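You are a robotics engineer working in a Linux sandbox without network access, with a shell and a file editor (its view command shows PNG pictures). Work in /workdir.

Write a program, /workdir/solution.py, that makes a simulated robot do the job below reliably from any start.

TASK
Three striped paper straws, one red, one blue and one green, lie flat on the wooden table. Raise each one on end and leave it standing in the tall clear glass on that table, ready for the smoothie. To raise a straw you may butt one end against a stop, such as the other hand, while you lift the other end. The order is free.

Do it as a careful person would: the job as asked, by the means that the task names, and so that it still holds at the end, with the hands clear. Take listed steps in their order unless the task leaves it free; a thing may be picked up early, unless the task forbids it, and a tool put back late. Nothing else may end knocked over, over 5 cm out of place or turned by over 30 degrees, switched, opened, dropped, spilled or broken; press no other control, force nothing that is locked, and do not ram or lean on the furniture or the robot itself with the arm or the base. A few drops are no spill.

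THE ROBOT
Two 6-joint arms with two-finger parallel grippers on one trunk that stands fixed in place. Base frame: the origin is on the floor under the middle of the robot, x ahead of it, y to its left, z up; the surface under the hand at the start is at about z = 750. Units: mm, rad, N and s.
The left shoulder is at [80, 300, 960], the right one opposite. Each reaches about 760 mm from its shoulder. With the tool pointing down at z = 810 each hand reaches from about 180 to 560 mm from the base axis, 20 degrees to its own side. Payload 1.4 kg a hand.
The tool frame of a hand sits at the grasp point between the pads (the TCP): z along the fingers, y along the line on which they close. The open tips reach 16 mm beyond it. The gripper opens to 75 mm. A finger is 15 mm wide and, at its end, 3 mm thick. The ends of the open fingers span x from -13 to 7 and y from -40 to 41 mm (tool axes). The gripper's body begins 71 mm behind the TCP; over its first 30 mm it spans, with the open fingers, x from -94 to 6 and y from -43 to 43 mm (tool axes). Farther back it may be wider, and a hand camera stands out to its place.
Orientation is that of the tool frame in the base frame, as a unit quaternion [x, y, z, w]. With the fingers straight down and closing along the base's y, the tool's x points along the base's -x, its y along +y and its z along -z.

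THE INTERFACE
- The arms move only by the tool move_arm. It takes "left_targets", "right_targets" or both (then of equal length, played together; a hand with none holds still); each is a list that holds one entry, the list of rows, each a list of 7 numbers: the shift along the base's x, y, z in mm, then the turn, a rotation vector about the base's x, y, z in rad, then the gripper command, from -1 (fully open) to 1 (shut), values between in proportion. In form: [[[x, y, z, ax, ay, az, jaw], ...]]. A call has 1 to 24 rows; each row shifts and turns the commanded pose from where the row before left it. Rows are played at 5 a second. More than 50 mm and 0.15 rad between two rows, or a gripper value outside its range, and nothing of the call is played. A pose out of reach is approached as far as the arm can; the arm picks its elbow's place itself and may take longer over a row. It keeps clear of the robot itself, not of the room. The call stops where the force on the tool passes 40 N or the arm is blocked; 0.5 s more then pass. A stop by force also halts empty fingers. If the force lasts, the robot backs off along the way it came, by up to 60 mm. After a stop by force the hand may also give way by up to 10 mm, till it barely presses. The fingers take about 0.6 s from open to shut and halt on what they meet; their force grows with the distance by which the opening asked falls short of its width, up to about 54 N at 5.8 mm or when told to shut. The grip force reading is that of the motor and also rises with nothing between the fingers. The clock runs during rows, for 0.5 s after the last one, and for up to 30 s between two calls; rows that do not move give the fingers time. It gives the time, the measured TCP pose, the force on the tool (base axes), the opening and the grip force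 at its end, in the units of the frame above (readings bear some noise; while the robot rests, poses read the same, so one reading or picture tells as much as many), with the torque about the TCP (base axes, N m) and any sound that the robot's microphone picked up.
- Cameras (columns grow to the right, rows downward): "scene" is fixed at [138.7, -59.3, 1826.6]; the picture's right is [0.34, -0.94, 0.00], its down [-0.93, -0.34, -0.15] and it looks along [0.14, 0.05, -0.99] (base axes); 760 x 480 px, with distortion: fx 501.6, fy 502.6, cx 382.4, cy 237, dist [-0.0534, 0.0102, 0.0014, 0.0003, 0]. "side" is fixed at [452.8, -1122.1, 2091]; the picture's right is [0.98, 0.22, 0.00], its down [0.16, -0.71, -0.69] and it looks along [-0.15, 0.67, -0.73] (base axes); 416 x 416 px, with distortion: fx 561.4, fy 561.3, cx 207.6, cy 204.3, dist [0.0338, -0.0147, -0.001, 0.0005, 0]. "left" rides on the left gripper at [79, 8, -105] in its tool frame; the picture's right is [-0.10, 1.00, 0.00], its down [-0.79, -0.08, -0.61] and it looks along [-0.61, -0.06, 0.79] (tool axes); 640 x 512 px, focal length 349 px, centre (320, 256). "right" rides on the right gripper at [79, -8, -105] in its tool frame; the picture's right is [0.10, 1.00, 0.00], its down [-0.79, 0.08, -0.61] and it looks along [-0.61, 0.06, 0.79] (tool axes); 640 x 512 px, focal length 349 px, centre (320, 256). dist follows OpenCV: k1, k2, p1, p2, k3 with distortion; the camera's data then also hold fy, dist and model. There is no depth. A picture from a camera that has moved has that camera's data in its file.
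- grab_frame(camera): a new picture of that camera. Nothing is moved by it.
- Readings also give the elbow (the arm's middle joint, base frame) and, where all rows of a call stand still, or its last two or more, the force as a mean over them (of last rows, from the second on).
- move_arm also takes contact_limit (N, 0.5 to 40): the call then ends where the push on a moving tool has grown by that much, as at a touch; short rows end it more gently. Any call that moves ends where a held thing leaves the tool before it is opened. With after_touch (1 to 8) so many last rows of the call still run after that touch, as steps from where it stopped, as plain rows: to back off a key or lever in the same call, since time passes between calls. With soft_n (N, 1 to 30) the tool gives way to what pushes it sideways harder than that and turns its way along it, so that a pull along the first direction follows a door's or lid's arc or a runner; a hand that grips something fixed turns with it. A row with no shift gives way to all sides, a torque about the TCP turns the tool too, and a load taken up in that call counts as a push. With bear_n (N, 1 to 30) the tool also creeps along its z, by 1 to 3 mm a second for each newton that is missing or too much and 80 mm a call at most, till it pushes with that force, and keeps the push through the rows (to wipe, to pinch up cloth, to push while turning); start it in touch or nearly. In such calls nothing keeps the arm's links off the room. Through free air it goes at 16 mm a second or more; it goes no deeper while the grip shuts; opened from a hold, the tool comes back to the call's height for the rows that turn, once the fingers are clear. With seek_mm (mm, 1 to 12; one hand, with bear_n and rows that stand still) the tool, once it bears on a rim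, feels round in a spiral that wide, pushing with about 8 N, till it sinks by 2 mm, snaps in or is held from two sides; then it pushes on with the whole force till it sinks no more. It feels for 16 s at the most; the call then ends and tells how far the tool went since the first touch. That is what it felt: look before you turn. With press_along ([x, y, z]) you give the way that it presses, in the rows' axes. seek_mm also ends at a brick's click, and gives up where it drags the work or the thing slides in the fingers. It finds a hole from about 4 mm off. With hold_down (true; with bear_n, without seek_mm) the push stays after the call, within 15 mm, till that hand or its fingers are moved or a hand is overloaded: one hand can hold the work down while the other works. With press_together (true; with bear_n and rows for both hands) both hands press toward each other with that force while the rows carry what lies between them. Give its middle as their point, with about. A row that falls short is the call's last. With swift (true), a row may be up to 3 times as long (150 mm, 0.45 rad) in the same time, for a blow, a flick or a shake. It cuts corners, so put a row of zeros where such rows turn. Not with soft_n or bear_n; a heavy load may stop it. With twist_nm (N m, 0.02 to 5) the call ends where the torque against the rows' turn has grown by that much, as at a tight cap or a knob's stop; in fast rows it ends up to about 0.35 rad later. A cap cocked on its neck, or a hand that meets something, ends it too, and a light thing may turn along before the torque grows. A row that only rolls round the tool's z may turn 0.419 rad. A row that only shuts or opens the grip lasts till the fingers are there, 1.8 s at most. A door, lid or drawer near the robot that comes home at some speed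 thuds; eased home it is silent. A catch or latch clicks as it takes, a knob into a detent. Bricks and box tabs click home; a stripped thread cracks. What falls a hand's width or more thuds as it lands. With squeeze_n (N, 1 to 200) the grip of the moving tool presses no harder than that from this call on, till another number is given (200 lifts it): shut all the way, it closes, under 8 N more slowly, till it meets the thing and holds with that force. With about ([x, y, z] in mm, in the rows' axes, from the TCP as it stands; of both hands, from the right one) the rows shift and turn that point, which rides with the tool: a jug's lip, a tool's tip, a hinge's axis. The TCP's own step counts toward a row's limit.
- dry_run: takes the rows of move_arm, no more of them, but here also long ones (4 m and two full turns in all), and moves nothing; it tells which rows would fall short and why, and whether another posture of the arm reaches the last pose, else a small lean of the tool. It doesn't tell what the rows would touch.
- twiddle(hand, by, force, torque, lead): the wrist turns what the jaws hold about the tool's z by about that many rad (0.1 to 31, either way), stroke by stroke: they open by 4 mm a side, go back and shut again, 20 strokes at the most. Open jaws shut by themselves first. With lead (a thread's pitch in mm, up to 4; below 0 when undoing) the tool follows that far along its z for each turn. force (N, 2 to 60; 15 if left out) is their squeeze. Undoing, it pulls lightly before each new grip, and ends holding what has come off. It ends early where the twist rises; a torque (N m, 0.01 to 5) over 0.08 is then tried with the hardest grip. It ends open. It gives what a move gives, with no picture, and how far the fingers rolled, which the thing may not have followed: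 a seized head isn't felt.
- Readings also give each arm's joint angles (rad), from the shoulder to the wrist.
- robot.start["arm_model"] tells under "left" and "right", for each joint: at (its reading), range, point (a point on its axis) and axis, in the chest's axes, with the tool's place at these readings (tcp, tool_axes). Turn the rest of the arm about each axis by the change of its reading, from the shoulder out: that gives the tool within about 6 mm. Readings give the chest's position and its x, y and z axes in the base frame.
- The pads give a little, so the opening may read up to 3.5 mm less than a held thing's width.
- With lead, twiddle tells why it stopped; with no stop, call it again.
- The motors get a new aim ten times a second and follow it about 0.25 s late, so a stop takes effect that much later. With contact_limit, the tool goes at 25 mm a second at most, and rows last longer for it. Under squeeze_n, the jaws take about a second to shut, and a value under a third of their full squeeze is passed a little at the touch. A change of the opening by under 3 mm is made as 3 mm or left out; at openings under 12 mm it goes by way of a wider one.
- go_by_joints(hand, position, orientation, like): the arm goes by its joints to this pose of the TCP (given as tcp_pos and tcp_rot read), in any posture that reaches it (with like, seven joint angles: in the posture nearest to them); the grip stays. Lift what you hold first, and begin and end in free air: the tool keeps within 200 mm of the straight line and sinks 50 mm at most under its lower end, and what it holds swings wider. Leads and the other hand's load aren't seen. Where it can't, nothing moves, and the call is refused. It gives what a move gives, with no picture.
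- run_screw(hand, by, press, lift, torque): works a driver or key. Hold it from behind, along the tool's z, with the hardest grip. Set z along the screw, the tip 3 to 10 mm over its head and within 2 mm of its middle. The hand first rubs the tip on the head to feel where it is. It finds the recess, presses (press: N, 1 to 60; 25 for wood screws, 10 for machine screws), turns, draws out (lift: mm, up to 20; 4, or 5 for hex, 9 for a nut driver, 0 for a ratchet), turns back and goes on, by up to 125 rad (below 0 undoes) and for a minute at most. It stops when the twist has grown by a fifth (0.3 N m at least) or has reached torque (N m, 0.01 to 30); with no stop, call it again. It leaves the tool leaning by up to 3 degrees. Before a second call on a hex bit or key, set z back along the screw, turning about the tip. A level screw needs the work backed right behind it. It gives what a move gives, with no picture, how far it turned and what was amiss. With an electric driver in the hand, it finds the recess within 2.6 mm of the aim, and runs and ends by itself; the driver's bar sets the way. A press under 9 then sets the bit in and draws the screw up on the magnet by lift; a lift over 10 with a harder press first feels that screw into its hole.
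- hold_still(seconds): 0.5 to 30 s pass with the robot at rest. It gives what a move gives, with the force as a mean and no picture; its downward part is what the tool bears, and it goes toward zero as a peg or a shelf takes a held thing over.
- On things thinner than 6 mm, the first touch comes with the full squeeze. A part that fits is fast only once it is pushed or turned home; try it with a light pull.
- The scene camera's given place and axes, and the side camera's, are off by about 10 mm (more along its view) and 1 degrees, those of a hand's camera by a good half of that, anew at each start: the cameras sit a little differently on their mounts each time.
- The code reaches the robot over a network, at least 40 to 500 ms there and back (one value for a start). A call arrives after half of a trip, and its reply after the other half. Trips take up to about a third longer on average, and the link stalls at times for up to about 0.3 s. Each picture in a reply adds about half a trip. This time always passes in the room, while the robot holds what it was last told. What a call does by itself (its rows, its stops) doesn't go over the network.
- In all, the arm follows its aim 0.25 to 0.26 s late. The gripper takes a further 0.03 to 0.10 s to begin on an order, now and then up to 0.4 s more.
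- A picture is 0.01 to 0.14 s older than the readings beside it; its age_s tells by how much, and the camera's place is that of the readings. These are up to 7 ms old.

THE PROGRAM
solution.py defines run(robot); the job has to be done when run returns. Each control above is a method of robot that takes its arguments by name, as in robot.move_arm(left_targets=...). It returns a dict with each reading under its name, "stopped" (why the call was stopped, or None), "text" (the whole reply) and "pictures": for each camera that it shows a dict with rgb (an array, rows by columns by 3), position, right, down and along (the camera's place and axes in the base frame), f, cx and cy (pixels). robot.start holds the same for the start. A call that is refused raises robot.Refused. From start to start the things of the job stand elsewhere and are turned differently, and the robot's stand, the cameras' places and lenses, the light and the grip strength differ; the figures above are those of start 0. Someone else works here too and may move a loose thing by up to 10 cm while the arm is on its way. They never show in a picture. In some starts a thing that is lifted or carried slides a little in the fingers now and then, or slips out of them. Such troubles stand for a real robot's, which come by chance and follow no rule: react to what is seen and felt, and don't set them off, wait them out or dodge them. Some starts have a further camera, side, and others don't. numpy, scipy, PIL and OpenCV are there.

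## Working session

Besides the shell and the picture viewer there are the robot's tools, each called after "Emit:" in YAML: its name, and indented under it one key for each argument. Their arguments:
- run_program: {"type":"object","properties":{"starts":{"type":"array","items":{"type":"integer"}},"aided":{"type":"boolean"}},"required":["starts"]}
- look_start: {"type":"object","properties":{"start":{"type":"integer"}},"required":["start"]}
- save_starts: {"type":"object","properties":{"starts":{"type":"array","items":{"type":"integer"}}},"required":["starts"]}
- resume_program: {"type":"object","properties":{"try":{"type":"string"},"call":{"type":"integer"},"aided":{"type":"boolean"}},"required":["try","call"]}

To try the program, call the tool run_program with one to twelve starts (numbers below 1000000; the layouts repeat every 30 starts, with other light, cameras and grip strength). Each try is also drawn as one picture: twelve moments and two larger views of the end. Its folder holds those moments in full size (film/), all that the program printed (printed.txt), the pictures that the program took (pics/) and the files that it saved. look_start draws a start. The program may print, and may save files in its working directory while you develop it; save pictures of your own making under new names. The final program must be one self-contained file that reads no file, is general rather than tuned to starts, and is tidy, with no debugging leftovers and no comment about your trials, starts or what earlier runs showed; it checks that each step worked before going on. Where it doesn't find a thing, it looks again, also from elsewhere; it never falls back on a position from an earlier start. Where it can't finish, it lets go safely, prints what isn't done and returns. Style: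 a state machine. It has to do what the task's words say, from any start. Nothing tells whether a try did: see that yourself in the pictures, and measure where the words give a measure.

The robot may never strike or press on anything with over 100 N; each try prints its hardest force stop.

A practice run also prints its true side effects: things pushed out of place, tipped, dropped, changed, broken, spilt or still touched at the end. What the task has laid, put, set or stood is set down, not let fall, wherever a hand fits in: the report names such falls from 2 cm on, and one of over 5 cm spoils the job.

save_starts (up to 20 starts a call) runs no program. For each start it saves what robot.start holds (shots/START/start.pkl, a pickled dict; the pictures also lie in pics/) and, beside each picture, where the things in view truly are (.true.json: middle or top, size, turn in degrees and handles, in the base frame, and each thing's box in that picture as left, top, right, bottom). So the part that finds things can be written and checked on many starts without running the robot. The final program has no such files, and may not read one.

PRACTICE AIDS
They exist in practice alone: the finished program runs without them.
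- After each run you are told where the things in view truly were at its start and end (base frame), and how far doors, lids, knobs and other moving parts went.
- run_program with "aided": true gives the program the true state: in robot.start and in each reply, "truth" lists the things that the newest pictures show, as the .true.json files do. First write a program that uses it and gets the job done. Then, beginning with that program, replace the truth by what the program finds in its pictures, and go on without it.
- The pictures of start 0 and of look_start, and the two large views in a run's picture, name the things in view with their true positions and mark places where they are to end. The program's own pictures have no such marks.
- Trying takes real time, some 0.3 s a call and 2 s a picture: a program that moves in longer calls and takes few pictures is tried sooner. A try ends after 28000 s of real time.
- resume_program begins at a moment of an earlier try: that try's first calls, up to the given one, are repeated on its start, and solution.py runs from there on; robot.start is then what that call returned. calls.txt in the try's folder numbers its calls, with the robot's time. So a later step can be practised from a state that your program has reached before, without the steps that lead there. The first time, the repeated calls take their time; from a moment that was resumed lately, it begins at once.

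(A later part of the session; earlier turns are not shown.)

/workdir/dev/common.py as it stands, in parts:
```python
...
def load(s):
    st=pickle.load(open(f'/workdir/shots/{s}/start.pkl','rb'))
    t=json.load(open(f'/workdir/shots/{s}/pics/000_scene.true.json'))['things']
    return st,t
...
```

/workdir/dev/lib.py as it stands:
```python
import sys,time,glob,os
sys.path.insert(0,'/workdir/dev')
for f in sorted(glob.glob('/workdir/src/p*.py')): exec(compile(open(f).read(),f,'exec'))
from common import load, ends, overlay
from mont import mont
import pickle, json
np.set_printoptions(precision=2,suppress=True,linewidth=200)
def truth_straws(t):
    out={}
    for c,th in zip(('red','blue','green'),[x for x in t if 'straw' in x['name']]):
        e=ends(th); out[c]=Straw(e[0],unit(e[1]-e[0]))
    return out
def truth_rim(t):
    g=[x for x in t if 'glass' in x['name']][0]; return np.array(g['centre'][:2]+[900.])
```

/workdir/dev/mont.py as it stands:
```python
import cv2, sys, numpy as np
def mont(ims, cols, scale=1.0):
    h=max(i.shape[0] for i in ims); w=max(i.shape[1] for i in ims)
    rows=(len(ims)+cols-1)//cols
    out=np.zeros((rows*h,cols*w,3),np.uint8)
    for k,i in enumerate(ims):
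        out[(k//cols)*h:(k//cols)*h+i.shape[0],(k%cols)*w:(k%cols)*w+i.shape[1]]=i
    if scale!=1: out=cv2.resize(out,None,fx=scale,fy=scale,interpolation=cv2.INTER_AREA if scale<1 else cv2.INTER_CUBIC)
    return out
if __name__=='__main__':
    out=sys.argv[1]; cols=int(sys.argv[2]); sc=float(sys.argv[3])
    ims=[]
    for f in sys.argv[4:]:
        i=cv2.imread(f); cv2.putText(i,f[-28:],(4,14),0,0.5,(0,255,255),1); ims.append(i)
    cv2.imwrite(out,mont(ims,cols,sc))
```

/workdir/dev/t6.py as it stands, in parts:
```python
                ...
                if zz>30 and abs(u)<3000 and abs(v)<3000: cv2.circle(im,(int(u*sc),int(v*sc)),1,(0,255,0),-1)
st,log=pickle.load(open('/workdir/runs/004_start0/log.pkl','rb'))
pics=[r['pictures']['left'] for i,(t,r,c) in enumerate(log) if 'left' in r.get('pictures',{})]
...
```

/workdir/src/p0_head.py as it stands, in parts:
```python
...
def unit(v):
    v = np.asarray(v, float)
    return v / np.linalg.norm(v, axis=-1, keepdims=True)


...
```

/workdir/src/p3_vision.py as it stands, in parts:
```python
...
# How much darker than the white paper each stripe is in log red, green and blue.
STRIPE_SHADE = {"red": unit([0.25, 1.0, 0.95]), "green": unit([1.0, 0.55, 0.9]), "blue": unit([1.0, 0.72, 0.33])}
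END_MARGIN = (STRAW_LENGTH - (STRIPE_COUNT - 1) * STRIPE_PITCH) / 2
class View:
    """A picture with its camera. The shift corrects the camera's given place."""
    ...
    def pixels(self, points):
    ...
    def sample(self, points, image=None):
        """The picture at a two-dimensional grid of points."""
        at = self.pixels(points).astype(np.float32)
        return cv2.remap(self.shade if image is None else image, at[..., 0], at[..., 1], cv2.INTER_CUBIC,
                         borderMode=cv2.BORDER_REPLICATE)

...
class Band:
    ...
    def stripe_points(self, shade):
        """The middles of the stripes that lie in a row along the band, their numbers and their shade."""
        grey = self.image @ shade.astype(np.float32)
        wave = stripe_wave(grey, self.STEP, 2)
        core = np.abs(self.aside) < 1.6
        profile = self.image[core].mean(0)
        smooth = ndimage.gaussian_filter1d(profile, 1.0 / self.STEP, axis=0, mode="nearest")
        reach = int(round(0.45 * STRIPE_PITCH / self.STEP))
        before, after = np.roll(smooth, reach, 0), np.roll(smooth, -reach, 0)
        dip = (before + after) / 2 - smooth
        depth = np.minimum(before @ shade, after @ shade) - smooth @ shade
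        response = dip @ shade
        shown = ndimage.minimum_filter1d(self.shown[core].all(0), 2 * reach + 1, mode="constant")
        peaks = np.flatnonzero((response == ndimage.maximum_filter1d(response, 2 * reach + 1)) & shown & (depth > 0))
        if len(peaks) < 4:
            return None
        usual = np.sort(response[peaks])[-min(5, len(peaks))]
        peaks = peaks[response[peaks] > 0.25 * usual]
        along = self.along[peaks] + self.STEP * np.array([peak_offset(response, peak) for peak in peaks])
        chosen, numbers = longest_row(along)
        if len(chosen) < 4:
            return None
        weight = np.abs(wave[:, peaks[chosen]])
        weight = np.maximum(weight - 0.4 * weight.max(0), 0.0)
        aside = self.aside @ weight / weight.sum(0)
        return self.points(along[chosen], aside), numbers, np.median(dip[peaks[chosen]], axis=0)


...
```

View /workdir/start0/pics/000_scene.png

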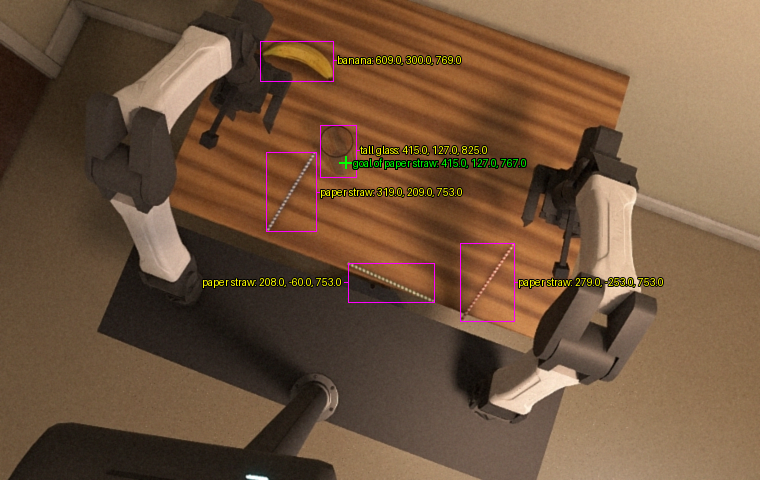

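```bash
cd /workdir && cat dev/common.py dev/t7.py dev/t8.py dev/exp1.py dev/exp2.py; ls runs/003_start0 runs/003_start0/pics runs/004_start0/pics; cat runs/003_start0/printed.txt | cut -c1-220 | head -60; nproc
```

```text
import pickle, json, numpy as np, cv2
def load(s):
    st=pickle.load(open(f'/workdir/shots/{s}/start.pkl','rb'))
    t=json.load(open(f'/workdir/shots/{s}/pics/000_scene.true.json'))['things']
    return st,t
def proj(p,P):
    P=np.atleast_2d(P)-np.array(p['position'])
    x=P@np.array(p['right']);y=P@np.array(p['down']);z=P@np.array(p['along'])
    x=x/z;y=y/z
    if 'dist' in p:
        k1,k2,p1,p2,k3=p['dist'];r=x*x+y*y;f=1+k1*r+k2*r*r+k3*r**3
        x,y=x*f+2*p1*x*y+p2*(r+2*x*x),y*f+p1*(r+2*y*y)+2*p2*x*y
    return np.stack([p['cx']+p['f']*x,p['cy']+p.get('fy',p['f'])*y],1),z
def ends(t):
    c=np.array(t['centre']);a=np.radians(t['yaw']);d=np.array([np.cos(a),np.sin(a),0])*98.5
    return np.array([c-d,c+d])
def overlay(p,things):
    im=cv2.cvtColor(p['rgb'],cv2.COLOR_RGB2BGR).copy()
    for t in things:
        if 'straw' in t['name']:
            e=ends(t); P=e[0]+np.linspace(0,1,11)[:,None]*(e[1]-e[0])
        elif 'glass' in t['name']:
            a=np.linspace(0,6.28,16); c=np.array(t['centre'])
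            P=np.concatenate([np.stack([c[0]+31*np.cos(a),c[1]+31*np.sin(a),z+0*a],1) for z in (750,900)])
        else: continue
        uv,z=proj(p,P)
        for (u,v),zz in zip(uv,z):
            if zz>10 and abs(u)<2000 and abs(v)<2000: cv2.circle(im,(int(round(u)),int(round(v))),1,(0,255,0),-1)
    return im
from lib import *
for s in range(40):
    st,t=load(s); v=View(st['pictures']['scene']); T=truth_straws(t)
    t0=time.time(); S=lying_straws(v); line=f'{s} {time.time()-t0:.1f}s '
    for g in S:
        c=min(T,key=lambda c:segment_distance(g.straw.at(g.span/2),T[c].end,T[c].far_end))
        line+=f"| {g.colour[0]}{'' if c==g.colour else '!'+c[0]} n{g.stripes}/{g.span/STRIPE_PITCH+1:.0f} c{g.contrast:.2f} m{g.misfit:.2f} {np.round(g.straw.middle-T[c].middle)[:2]} "
    print(line)
from lib import *
import lib
ims=[];sh={c:[] for c in COLOURS};rat=[]
for s in range(40):
    st,t=load(s); T=truth_straws(t)
    for h in SIDE:
        v=View(st['pictures'][h])
        for c,S in T.items():
            if v.shows(S.at(np.linspace(0,197,10))).sum()<6: continue
            best=None
            for line in Band(v,S,(-50,250),45,True).striped_lines(STRIPE_SHADE[c],0.12,1):
                g=trace_straw(v,line,STRIPE_SHADE[c],(-50,250))
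            if g is None or g.stripes<12: continue
            b=Band(v,g.straw.shifted(3*frame(g.straw.way,v.place-g.straw.middle)[:,2]),(-20,220),5,False); f=b.stripe_points(STRIPE_SHADE[c]); sh[c].append(unit(f[2]))
            d1=segment_distance(v.place,g.straw.at(-500),g.straw.at(500)); d0=segment_distance(v.place,S.at(-500),S.at(500))
            rat.append(d1/d0)
            if g.stripes>=21 and len(ims)<22:
                im=cv2.resize((np.exp(b.image)-14).clip(0,255).astype('u1')[...,::-1].copy(),None,fx=4,fy=3,interpolation=cv2.INTER_CUBIC)
                for a in (0,197): x=int((a+20)/0.6*4+2); cv2.line(im,(x,0),(x,8),(0,255,0),1)
                cv2.putText(im,f'{g.stripes} {g.misfit:.2f}',(0,12),0,0.4,(255,255,255),1); ims.append(im)
for c in sh: print(c,len(sh[c]),np.mean(sh[c],0),np.std(sh[c],0))
print(np.median(rat),np.std(rat),len(rat),np.sort(rat))
cv2.imwrite('/workdir/v/a.png',mont(ims,1))
def run(robot):
    x=X(robot)
    try:
        print(robot.start.keys()); print(robot.start['truth'])
        d=np.array([-np.cos(np.radians(-16)),-np.sin(np.radians(-16)),0]); c=np.array([279,-253,753.])
        g=c-d*(98.5-15)
        R=frame([0,0,-1],d)
        r=x.joint('right',g+[0,0,80],R,jaw=jaw(30),tag='above'); print(r['text']); print(r.keys())
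        r=x.grab('right'); print(r['text']); print(r.keys())
        x.line('right',g+[0,0,35],tag='lower')
        x.grab('right')
        x.line('right',g+[0,0,35],tag='still')
        for z in (28,24,20,16,12,8,4,0):
            x.line('right',g+[0,0,z],tag='z%d'%z)
        x.grab('right')
        r=x.line('right',g+[0,0,0],jaw=1,squeeze_n=10,tag='close'); print(r['text'])
        x.grab('right')
        x.line('right',g+[0,0,60],step=10,tag='lift')
        x.grab('right');x.grab('scene')
        x.line('right',g+[0,0,200],tag='lift')
        gl=np.array([415,127,900.])
        u=np.array([415-60,127+300,0.]);u/=np.linalg.norm(u)
        Ri=frame(u,[0,0,-1])
        x.joint('right',gl+[0,0,182+40]+13*-u,Ri,tag='raise')
        x.grab('right');x.grab('scene');x.grab('side')
    finally:
        x.save()
def run(robot):
    x=X(robot); x.jaw['right']=1
    try:
        gl=np.array([415,127,900.])
        u=np.array([415-60,127+300,0.]);u/=np.linalg.norm(u)
        x.cmd['right']=(gl+[0,0,182+40]+13*-u,frame(u,[0,0,-1]))
        x.line('left',[380,380,1000])
        for az,el,dist in [(110,15,320),(110,25,320),(110,35,320),(110,43,330),(118,30,400),(110,30,320)]:
            x.joint('left',*observer(gl,az,el,dist),tag='obs'); x.grab('left')
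        p=x.cmd['right'][0]
        for dz in (40,100,150,170,176,182,188):
            x.line('right',p-[0,0,dz],step=10,tag='down%d'%dz); x.grab('left')
        x.line('right',x.cmd['right'][0],jaw=jaw(20),tag='open'); x.grab('left')
        x.line('right',x.cmd['right'][0]-u*40+[0,0,20],step=10,tag='back'); x.grab('left')
        x.line('right',x.cmd['right'][0]-u*80+[0,0,60],step=20,tag='back'); x.grab('left'); x.grab('scene')
        x.joint("left",*observer(x.cmd["right"][0]-u*50,110,5,330),tag="obs"); x.grab("left")
    finally:
        x.save()
runs/003_start0:
calls.txt
film
film.png
log.pkl
pics
printed.txt
solution.py

runs/003_start0/pics:
000_left.json
000_left.png
000_right.json
000_right.png
000_scene.json
000_scene.png
000_side.json
000_side.png
002_right.json
002_right.png
004_right.json
004_right.png
016_right.json
016_right.png
018_right.json
018_right.png
021_right.json
021_right.png
022_scene.json
022_scene.png
026_right.json
026_right.png
027_scene.json
027_scene.png
028_side.json
028_side.png

runs/004_start0/pics:
029_side.json
029_side.png
033_left.json
033_left.png
035_left.json
035_left.png
037_left.json
037_left.png
039_left.json
039_left.png
042_left.json
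042_left.png
044_left.json
044_left.png
046_left.json
046_left.png
049_left.json
049_left.png
051_left.json
051_left.png
053_left.json
053_left.png
055_left.json
055_left.png
058_left.json
058_left.png
060_left.json
060_left.png
062_left.json
062_left.png
064_left.json
064_left.png
067_left.json
067_left.png
068_scene.json
068_scene.png
070_left.json
070_left.png
dict_keys(['stopped', 'text', 'time_s', 'left_tcp_pos', 'left_tcp_rot', 'left_ft_force', 'left_torque', 'left_opening', 'left_finger_force', 'left_joint angles', 'left_elbow', 'right_tcp_pos', 'right_tcp_rot', 'right_ft_
[{'name': 'paper straw', 'centre': [279.0, -253.0, 753.0], 'size': [197.0, 6.0, 6.0], 'yaw': -16.0, 'tilt': 0, 'foot_top_z': [750.0, 756.0]}, {'name': 'tall glass', 'centre': [415.0, 127.0, 825.0], 'size': [64.0, 62.0, 1
  q [-0.    0.47  1.63  1.05 -0.01 -0.  ] [0.03 0.41 1.94 0.79 0.   0.31]
above right t 1.2 pos [ 358.6 -277.8  831. ] err [-0.67 -1.78 -2.  ] [-0.15  0.6  -0.1 ] F [3.2, -1.3, 0.1] open 29.9 0.0 stop None [] 0.4
time_s: 1.2
left_tcp_pos: [397.8, 300.9, 885.4]
left_tcp_rot: [-0.001, 1.0, -0.004, 0.003]
left_ft_force: [-0.9, 0.4, 0.0]
left_torque: [0.02, -0.02, -0.02]
left_opening: 75.0
left_finger_force: 0.0
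left_joint angles: [-0.005, 0.464, 0.0, 1.628, 1.044, 1.564, -0.005]
left_elbow: [198.0, 300.9, 1196.2]
right_tcp_pos: [358.6, -277.8, 831.0]
right_tcp_rot: [0.14, 0.99, -0.002, -0.005]
right_ft_force: [3.2, -1.3, 0.1]
right_torque: [-0.03, 0.05, 0.07]
right_opening: 29.9
right_finger_force: 0.0
right_joint angles: [0.031, 0.419, 0.0, 1.934, 0.798, 1.574, 0.311]
right_elbow: [187.0, -295.9, 1200.9]
right joints allow a turn about the tool's z of: [1.745, -2.443]
chest position: [-0.1, 0.1, 960.0]
chest axes: [[1.0, 0.0, 0.0], [0.0, 1.0, 0.0], [0.0, 0.0, 1.0]]
dict_keys(['stopped', 'text', 'time_s', 'left_tcp_pos', 'left_tcp_rot', 'left_ft_force', 'left_torque', 'left_opening', 'left_finger_force', 'left_joint angles', 'left_elbow', 'right_tcp_pos', 'right_tcp_rot', 'right_ft_
grab right  0.4
       paper straw [279.0, -253.0, 753.0] -16.0 0 [750.0, 756.0]
       tall glass [415.0, 127.0, 825.0] -74.0 0 [750.0, 900.0]
       paper straw [319.0, 209.0, 753.0] 171.0 0 [750.0, 756.0]
       paper straw [208.0, -60.0, 753.0] 86.0 0 [750.0, 756.0]
       banana [609.0, 300.0, 769.0] 90.0 0 [750.0, 788.0]
taken
dict_keys(['stopped', 'text', 'taken', 'truth', 'pictures'])
lower right t 2.5 pos [ 360.6 -277.4  792.4] err [ 1.33 -1.38  4.4 ] [-0.16 -0.32  0.02] F [0.0, -1.0, 1.6] open 29.9 0.0 stop None [] 0.3
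grab right  0.4
       paper straw [279.0, -253.0, 753.0] -16.0 0 [750.0, 756.0]
       tall glass [415.0, 127.0, 825.0] -74.0 0 [750.0, 900.0]
       paper straw [319.0, 209.0, 753.0] 171.0 0 [750.0, 756.0]
       paper straw [208.0, -60.0, 753.0] 86.0 0 [750.0, 756.0]
       banana [609.0, 300.0, 769.0] 90.0 0 [750.0, 788.0]
still right t 3.6 pos [ 360.6 -277.5  792.1] err [ 1.33 -1.48  4.1 ] [-0.16 -0.32  0.02] F [-0.2, -0.6, 1.7] open 29.9 0.0 stop None [] 0.2
z28 right t 4.5 pos [ 360.8 -277.2  784.4] err [ 1.53 -1.18  3.4 ] [-0.16 -0.32  0.02] F [-0.5, -0.9, 2.6] open 29.9 0.0 stop None [] 0.2
z24 right t 5.4 pos [ 360.9 -277.3  780.8] err [ 1.63 -1.28  3.8 ] [-0.05 -0.34 -0.1 ] F [-0.2, -1.9, 1.5] open 29.9 0.0 stop None [] 0.2
z20 right t 6.2 pos [ 361.6 -277.4  777. ] err [ 2.33 -1.38  4.  ] [-0.05 -0.34 -0.1 ] F [0.5, 0.1, 1.9] open 29.9 0.0 stop None [] 0.4
z16 right t 7.1 pos [ 361.7 -277.3  773.2] err [ 2.43 -1.28  4.2 ] [-0.05 -0.34 -0.1 ] F [-0.4, -0.6, 1.4] open 29.9 0.0 stop None [] 0.3
z12 right t 8.0 pos [ 362.4 -277.7  769.5] err [ 3.13 -1.68  4.5 ] [-0.18 -0.44 -0.1 ] F [0.7, 0.3, 2.9] open 29.9 0.0 stop None [] 0.2
z8 right t 8.8 pos [ 361.8 -277.4  765.6] err [ 2.53 -1.38  4.6 ] [-0.18 -0.44 -0.1 ] F [0.3, -1.2, 3.2] open 29.9 0.3 stop None [] 0.2
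z4 right t 9.7 pos [ 361.8 -277.3  765.6] err [ 2.53 -1.28  8.6 ] [-0.18 -0.44 -0.1 ] F [-1.5, 0.1, 5.8] open 29.9 0.2 stop None [] 0.2
z0 right t 10.6 pos [ 361.8 -277.3  765.5] err [ 2.53 -1.28 12.5 ] [-0.05 -0.34 -0.1 ] F [-2.9, -0.5, 9.2] open 29.9 0.5 stop None [] 0.3
grab right  0.7
       paper straw [279.0, -253.0, 753.0] -16.0 0 [750.0, 756.0]
       tall glass [415.0, 127.0, 825.0] -74.0 0 [750.0, 900.0]
       paper straw [319.0, 209.0, 753.0] 171.0 0 [750.0, 756.0]
       paper straw [208.0, -60.0, 753.0] 86.0 0 [750.0, 756.0]
       banana [609.0, 300.0, 769.0] 90.0 0 [750.0, 788.0]
close right t 14.0 pos [ 362.5 -278.   765.4] err [ 3.23 -1.98 12.4 ] [-0.42 -0.52  0.13] F [-1.7, -0.6, 8.4] open 4.8 11.9 stop None [] 1.0
time_s: 14.0
left_tcp_pos: [397.8, 300.9, 885.4]
left_tcp_rot: [-0.001, 1.0, -0.004, 0.003]
left_ft_force: [0.5, 0.1, -0.7]
2
```

```bash
cd /workdir && P=runs/003_start0/pics; python3 dev/mont.py v/a.png 3 0.9 $P/002_right.png $P/004_right.png $P/016_right.png $P/018_right.png $P/021_right.png $P/026_right.png
```

```text
(no output)
```

View /workdir/v/a.png

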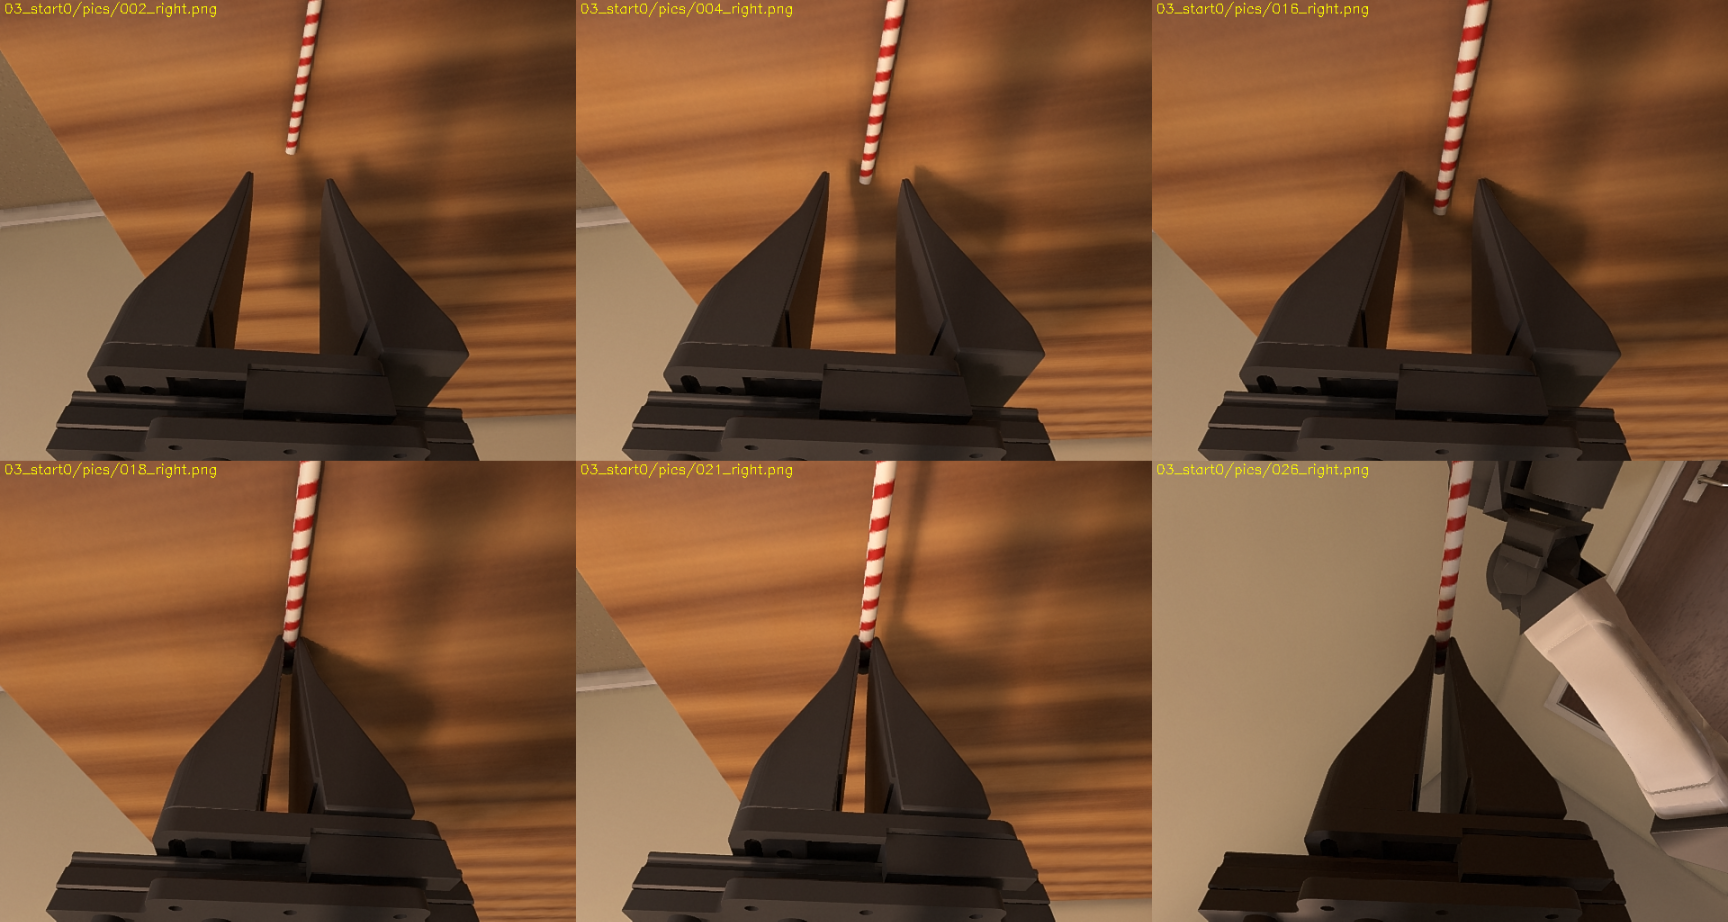

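```bash
cd /workdir && P=runs/004_start0/pics; python3 dev/mont.py v/a.png 3 0.9 $P/037_left.png $P/039_left.png $P/044_left.png $P/049_left.png $P/058_left.png $P/067_left.png
```

```text
(no output)
```

View /workdir/v/a.png

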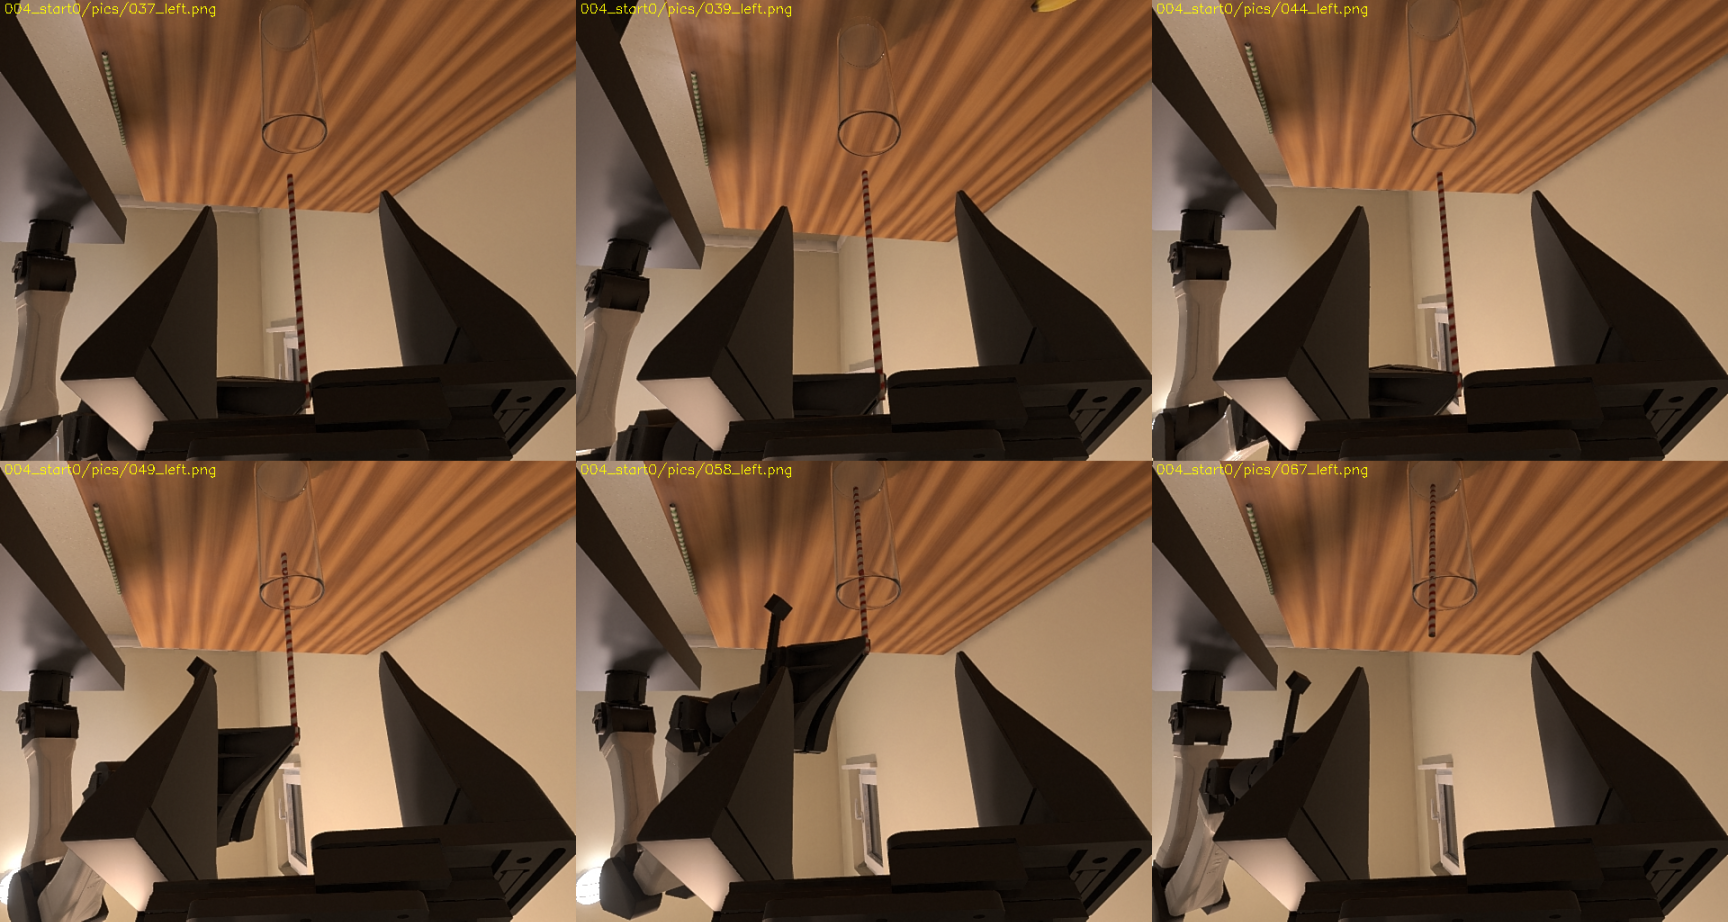

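```bash
cd /workdir && cat > dev/t9.py <<'EOF'
from lib import *
ims=[]
for s in range(40):
    st,t=load(s); v=View(st['pictures']['scene']); r=truth_rim(t)
    x,y=np.meshgrid(np.arange(-80,80,1.),np.arange(-80,80,1.),indexing='ij')
    im=v.sample(r+np.stack([-x,-y,0*x],-1),v.rgb)[...,::-1].copy(); cv2.putText(im,str(s),(2,12),0,0.4,(255,255,255),1); ims.append(im)
a=mont(ims,10)
st,log=pickle.load(open('runs/004_start0/log.pkl','rb'))
o=[]
for tag,r,c in log:
    if 'pictures' in r and 'left' in r['pictures'] and len(o)<6:
        v=View(r['pictures']['left']); u=v.pixels(np.array([415,127,900.])).astype(int)
        o.append(cv2.resize(v.rgb[u[1]-44:u[1]+45,u[0]-44:u[0]+45,::-1],None,fx=3,fy=3,interpolation=cv2.INTER_CUBIC))
b=mont(o,6)
w=max(a.shape[1],b.shape[1]); pad=lambda i:np.pad(i,((0,0),(0,w-i.shape[1]),(0,0)))
cv2.imwrite('v/a.png',np.vstack([pad(a),pad(b)]))
for s in range(0,40,3):
    st,t=load(s); print(s,np.round(st['pictures']['scene']['position']),end='; ')
EOF
python3 dev/t9.py
```

```text
0 [ 139.  -59. 1827.]; 3 [ 218.  255. 1777.]; 6 [ 422.  276. 1807.]; 9 [ 148.  -40. 1808.]; 12 [ 212. -184. 1838.]; 15 [ 355. -282. 1761.]; 18 [ 411. -166. 1813.]; 21 [ 366. -250. 1808.]; 24 [ 196.  -54. 1773.]; 27 [ 202. -164. 1770.]; 30 [ 298.   62. 1822.]; 33 [ 183.  247. 1772.]; 36 [ 378.  266. 1818.]; 39 [ 233.  -57. 1840.]; 
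```

View /workdir/v/a.png

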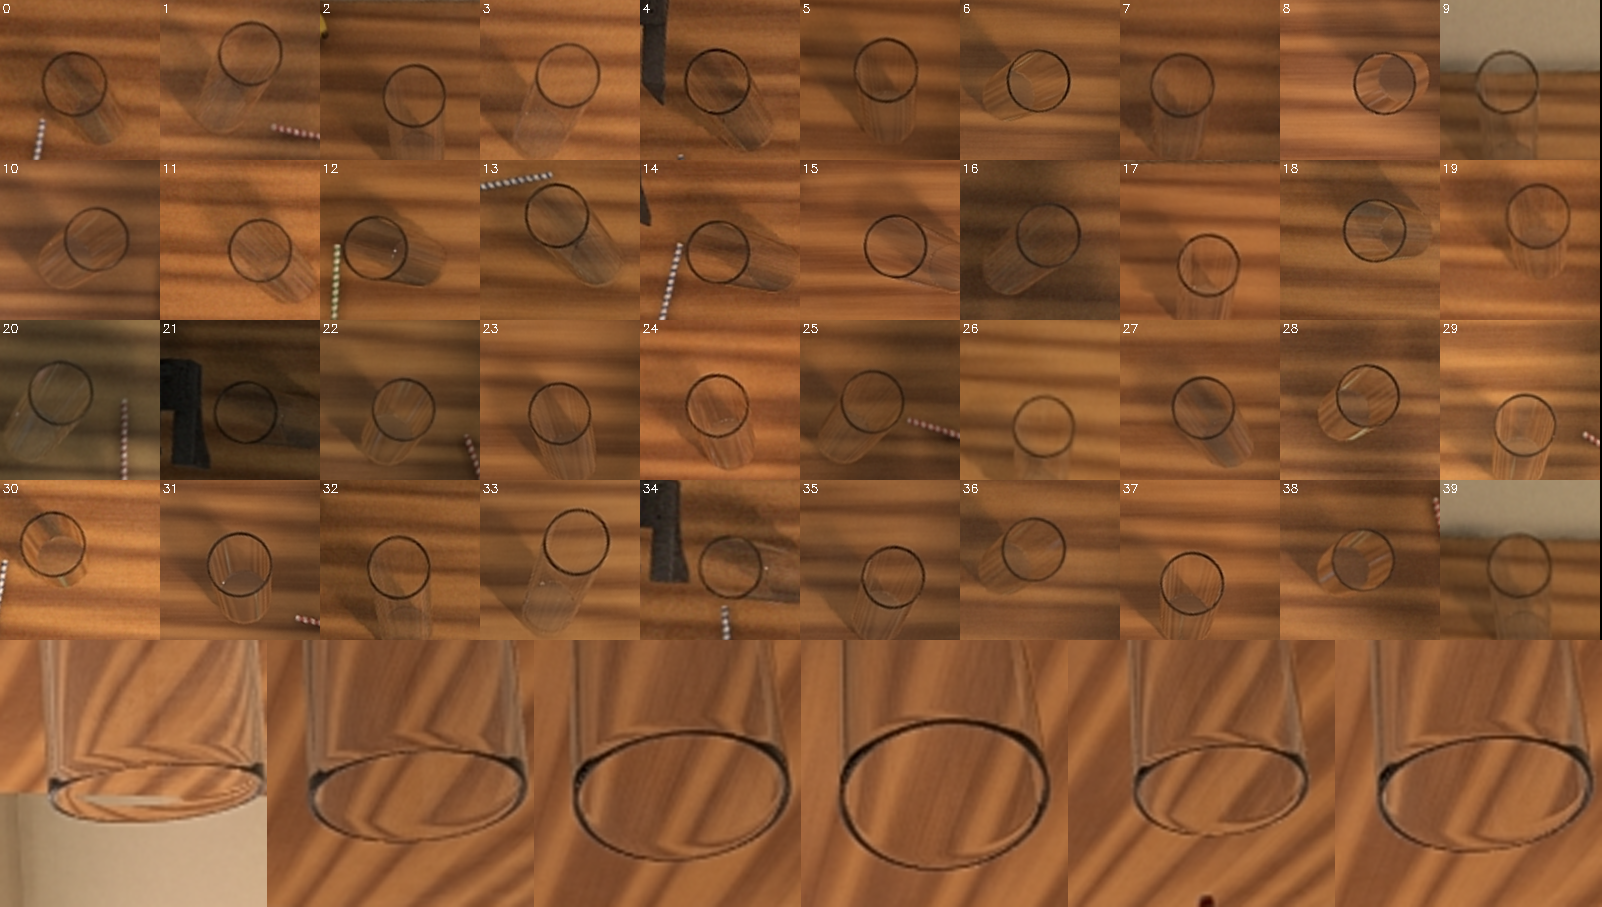

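```bash
cd /workdir && python3 - <<'EOF'
import re
s=open('src/p3_vision.py').read()
s=s.replace('''STRIPE_SHADE = {"red": unit([0.25, 1.0, 0.95]), "green": unit([1.0, 0.55, 0.9]), "blue": unit([1.0, 0.72, 0.33])}''',
'''STRIPE_SHADE = {"red": unit([0.21, 0.66, 0.72]), "green": unit([0.63, 0.41, 0.66]), "blue": unit([0.74, 0.59, 0.32])}
GREY = unit([1.0, 1.0, 1.0])''')
s=s.replace('''        usual = np.sort(response[peaks])[-min(5, len(peaks))]
        peaks = peaks[response[peaks] > 0.25 * usual]
''','''        usual = np.sort(depth[peaks])[-min(5, len(peaks))]
        peaks = peaks[(depth[peaks] > 0.2 * usual) & (depth[peaks] > 0.45 * response[peaks])]
''')
open('src/p3_vision.py','w').write(s)
EOF
python3 dev/t8.py | cut -c1-300
```

```text
red 27 [0.21 0.66 0.72] [0.05 0.01 0.01]
green 5 [0.63 0.41 0.66] [0.02 0.01 0.02]
blue 22 [0.74 0.59 0.32] [0.04 0.02 0.06]
0.988860543025287 0.021196585387017068 54 [0.95 0.95 0.95 0.96 0.96 0.97 0.97 0.97 0.97 0.97 0.97 0.97 0.97 0.97 0.97 0.98 0.98 0.98 0.98 0.98 0.98 0.98 0.98 0.98 0.99 0.99 0.99 0.99 0.99 0.99 0.99 1.   1.   1.   1.   1.   1.   1.   1.
 1.   1.01 1.01 1.01 1.01 1.01 1.01 1.02 1.02 1.02 1.02 1.02 1.03 1.03 1.03]
```

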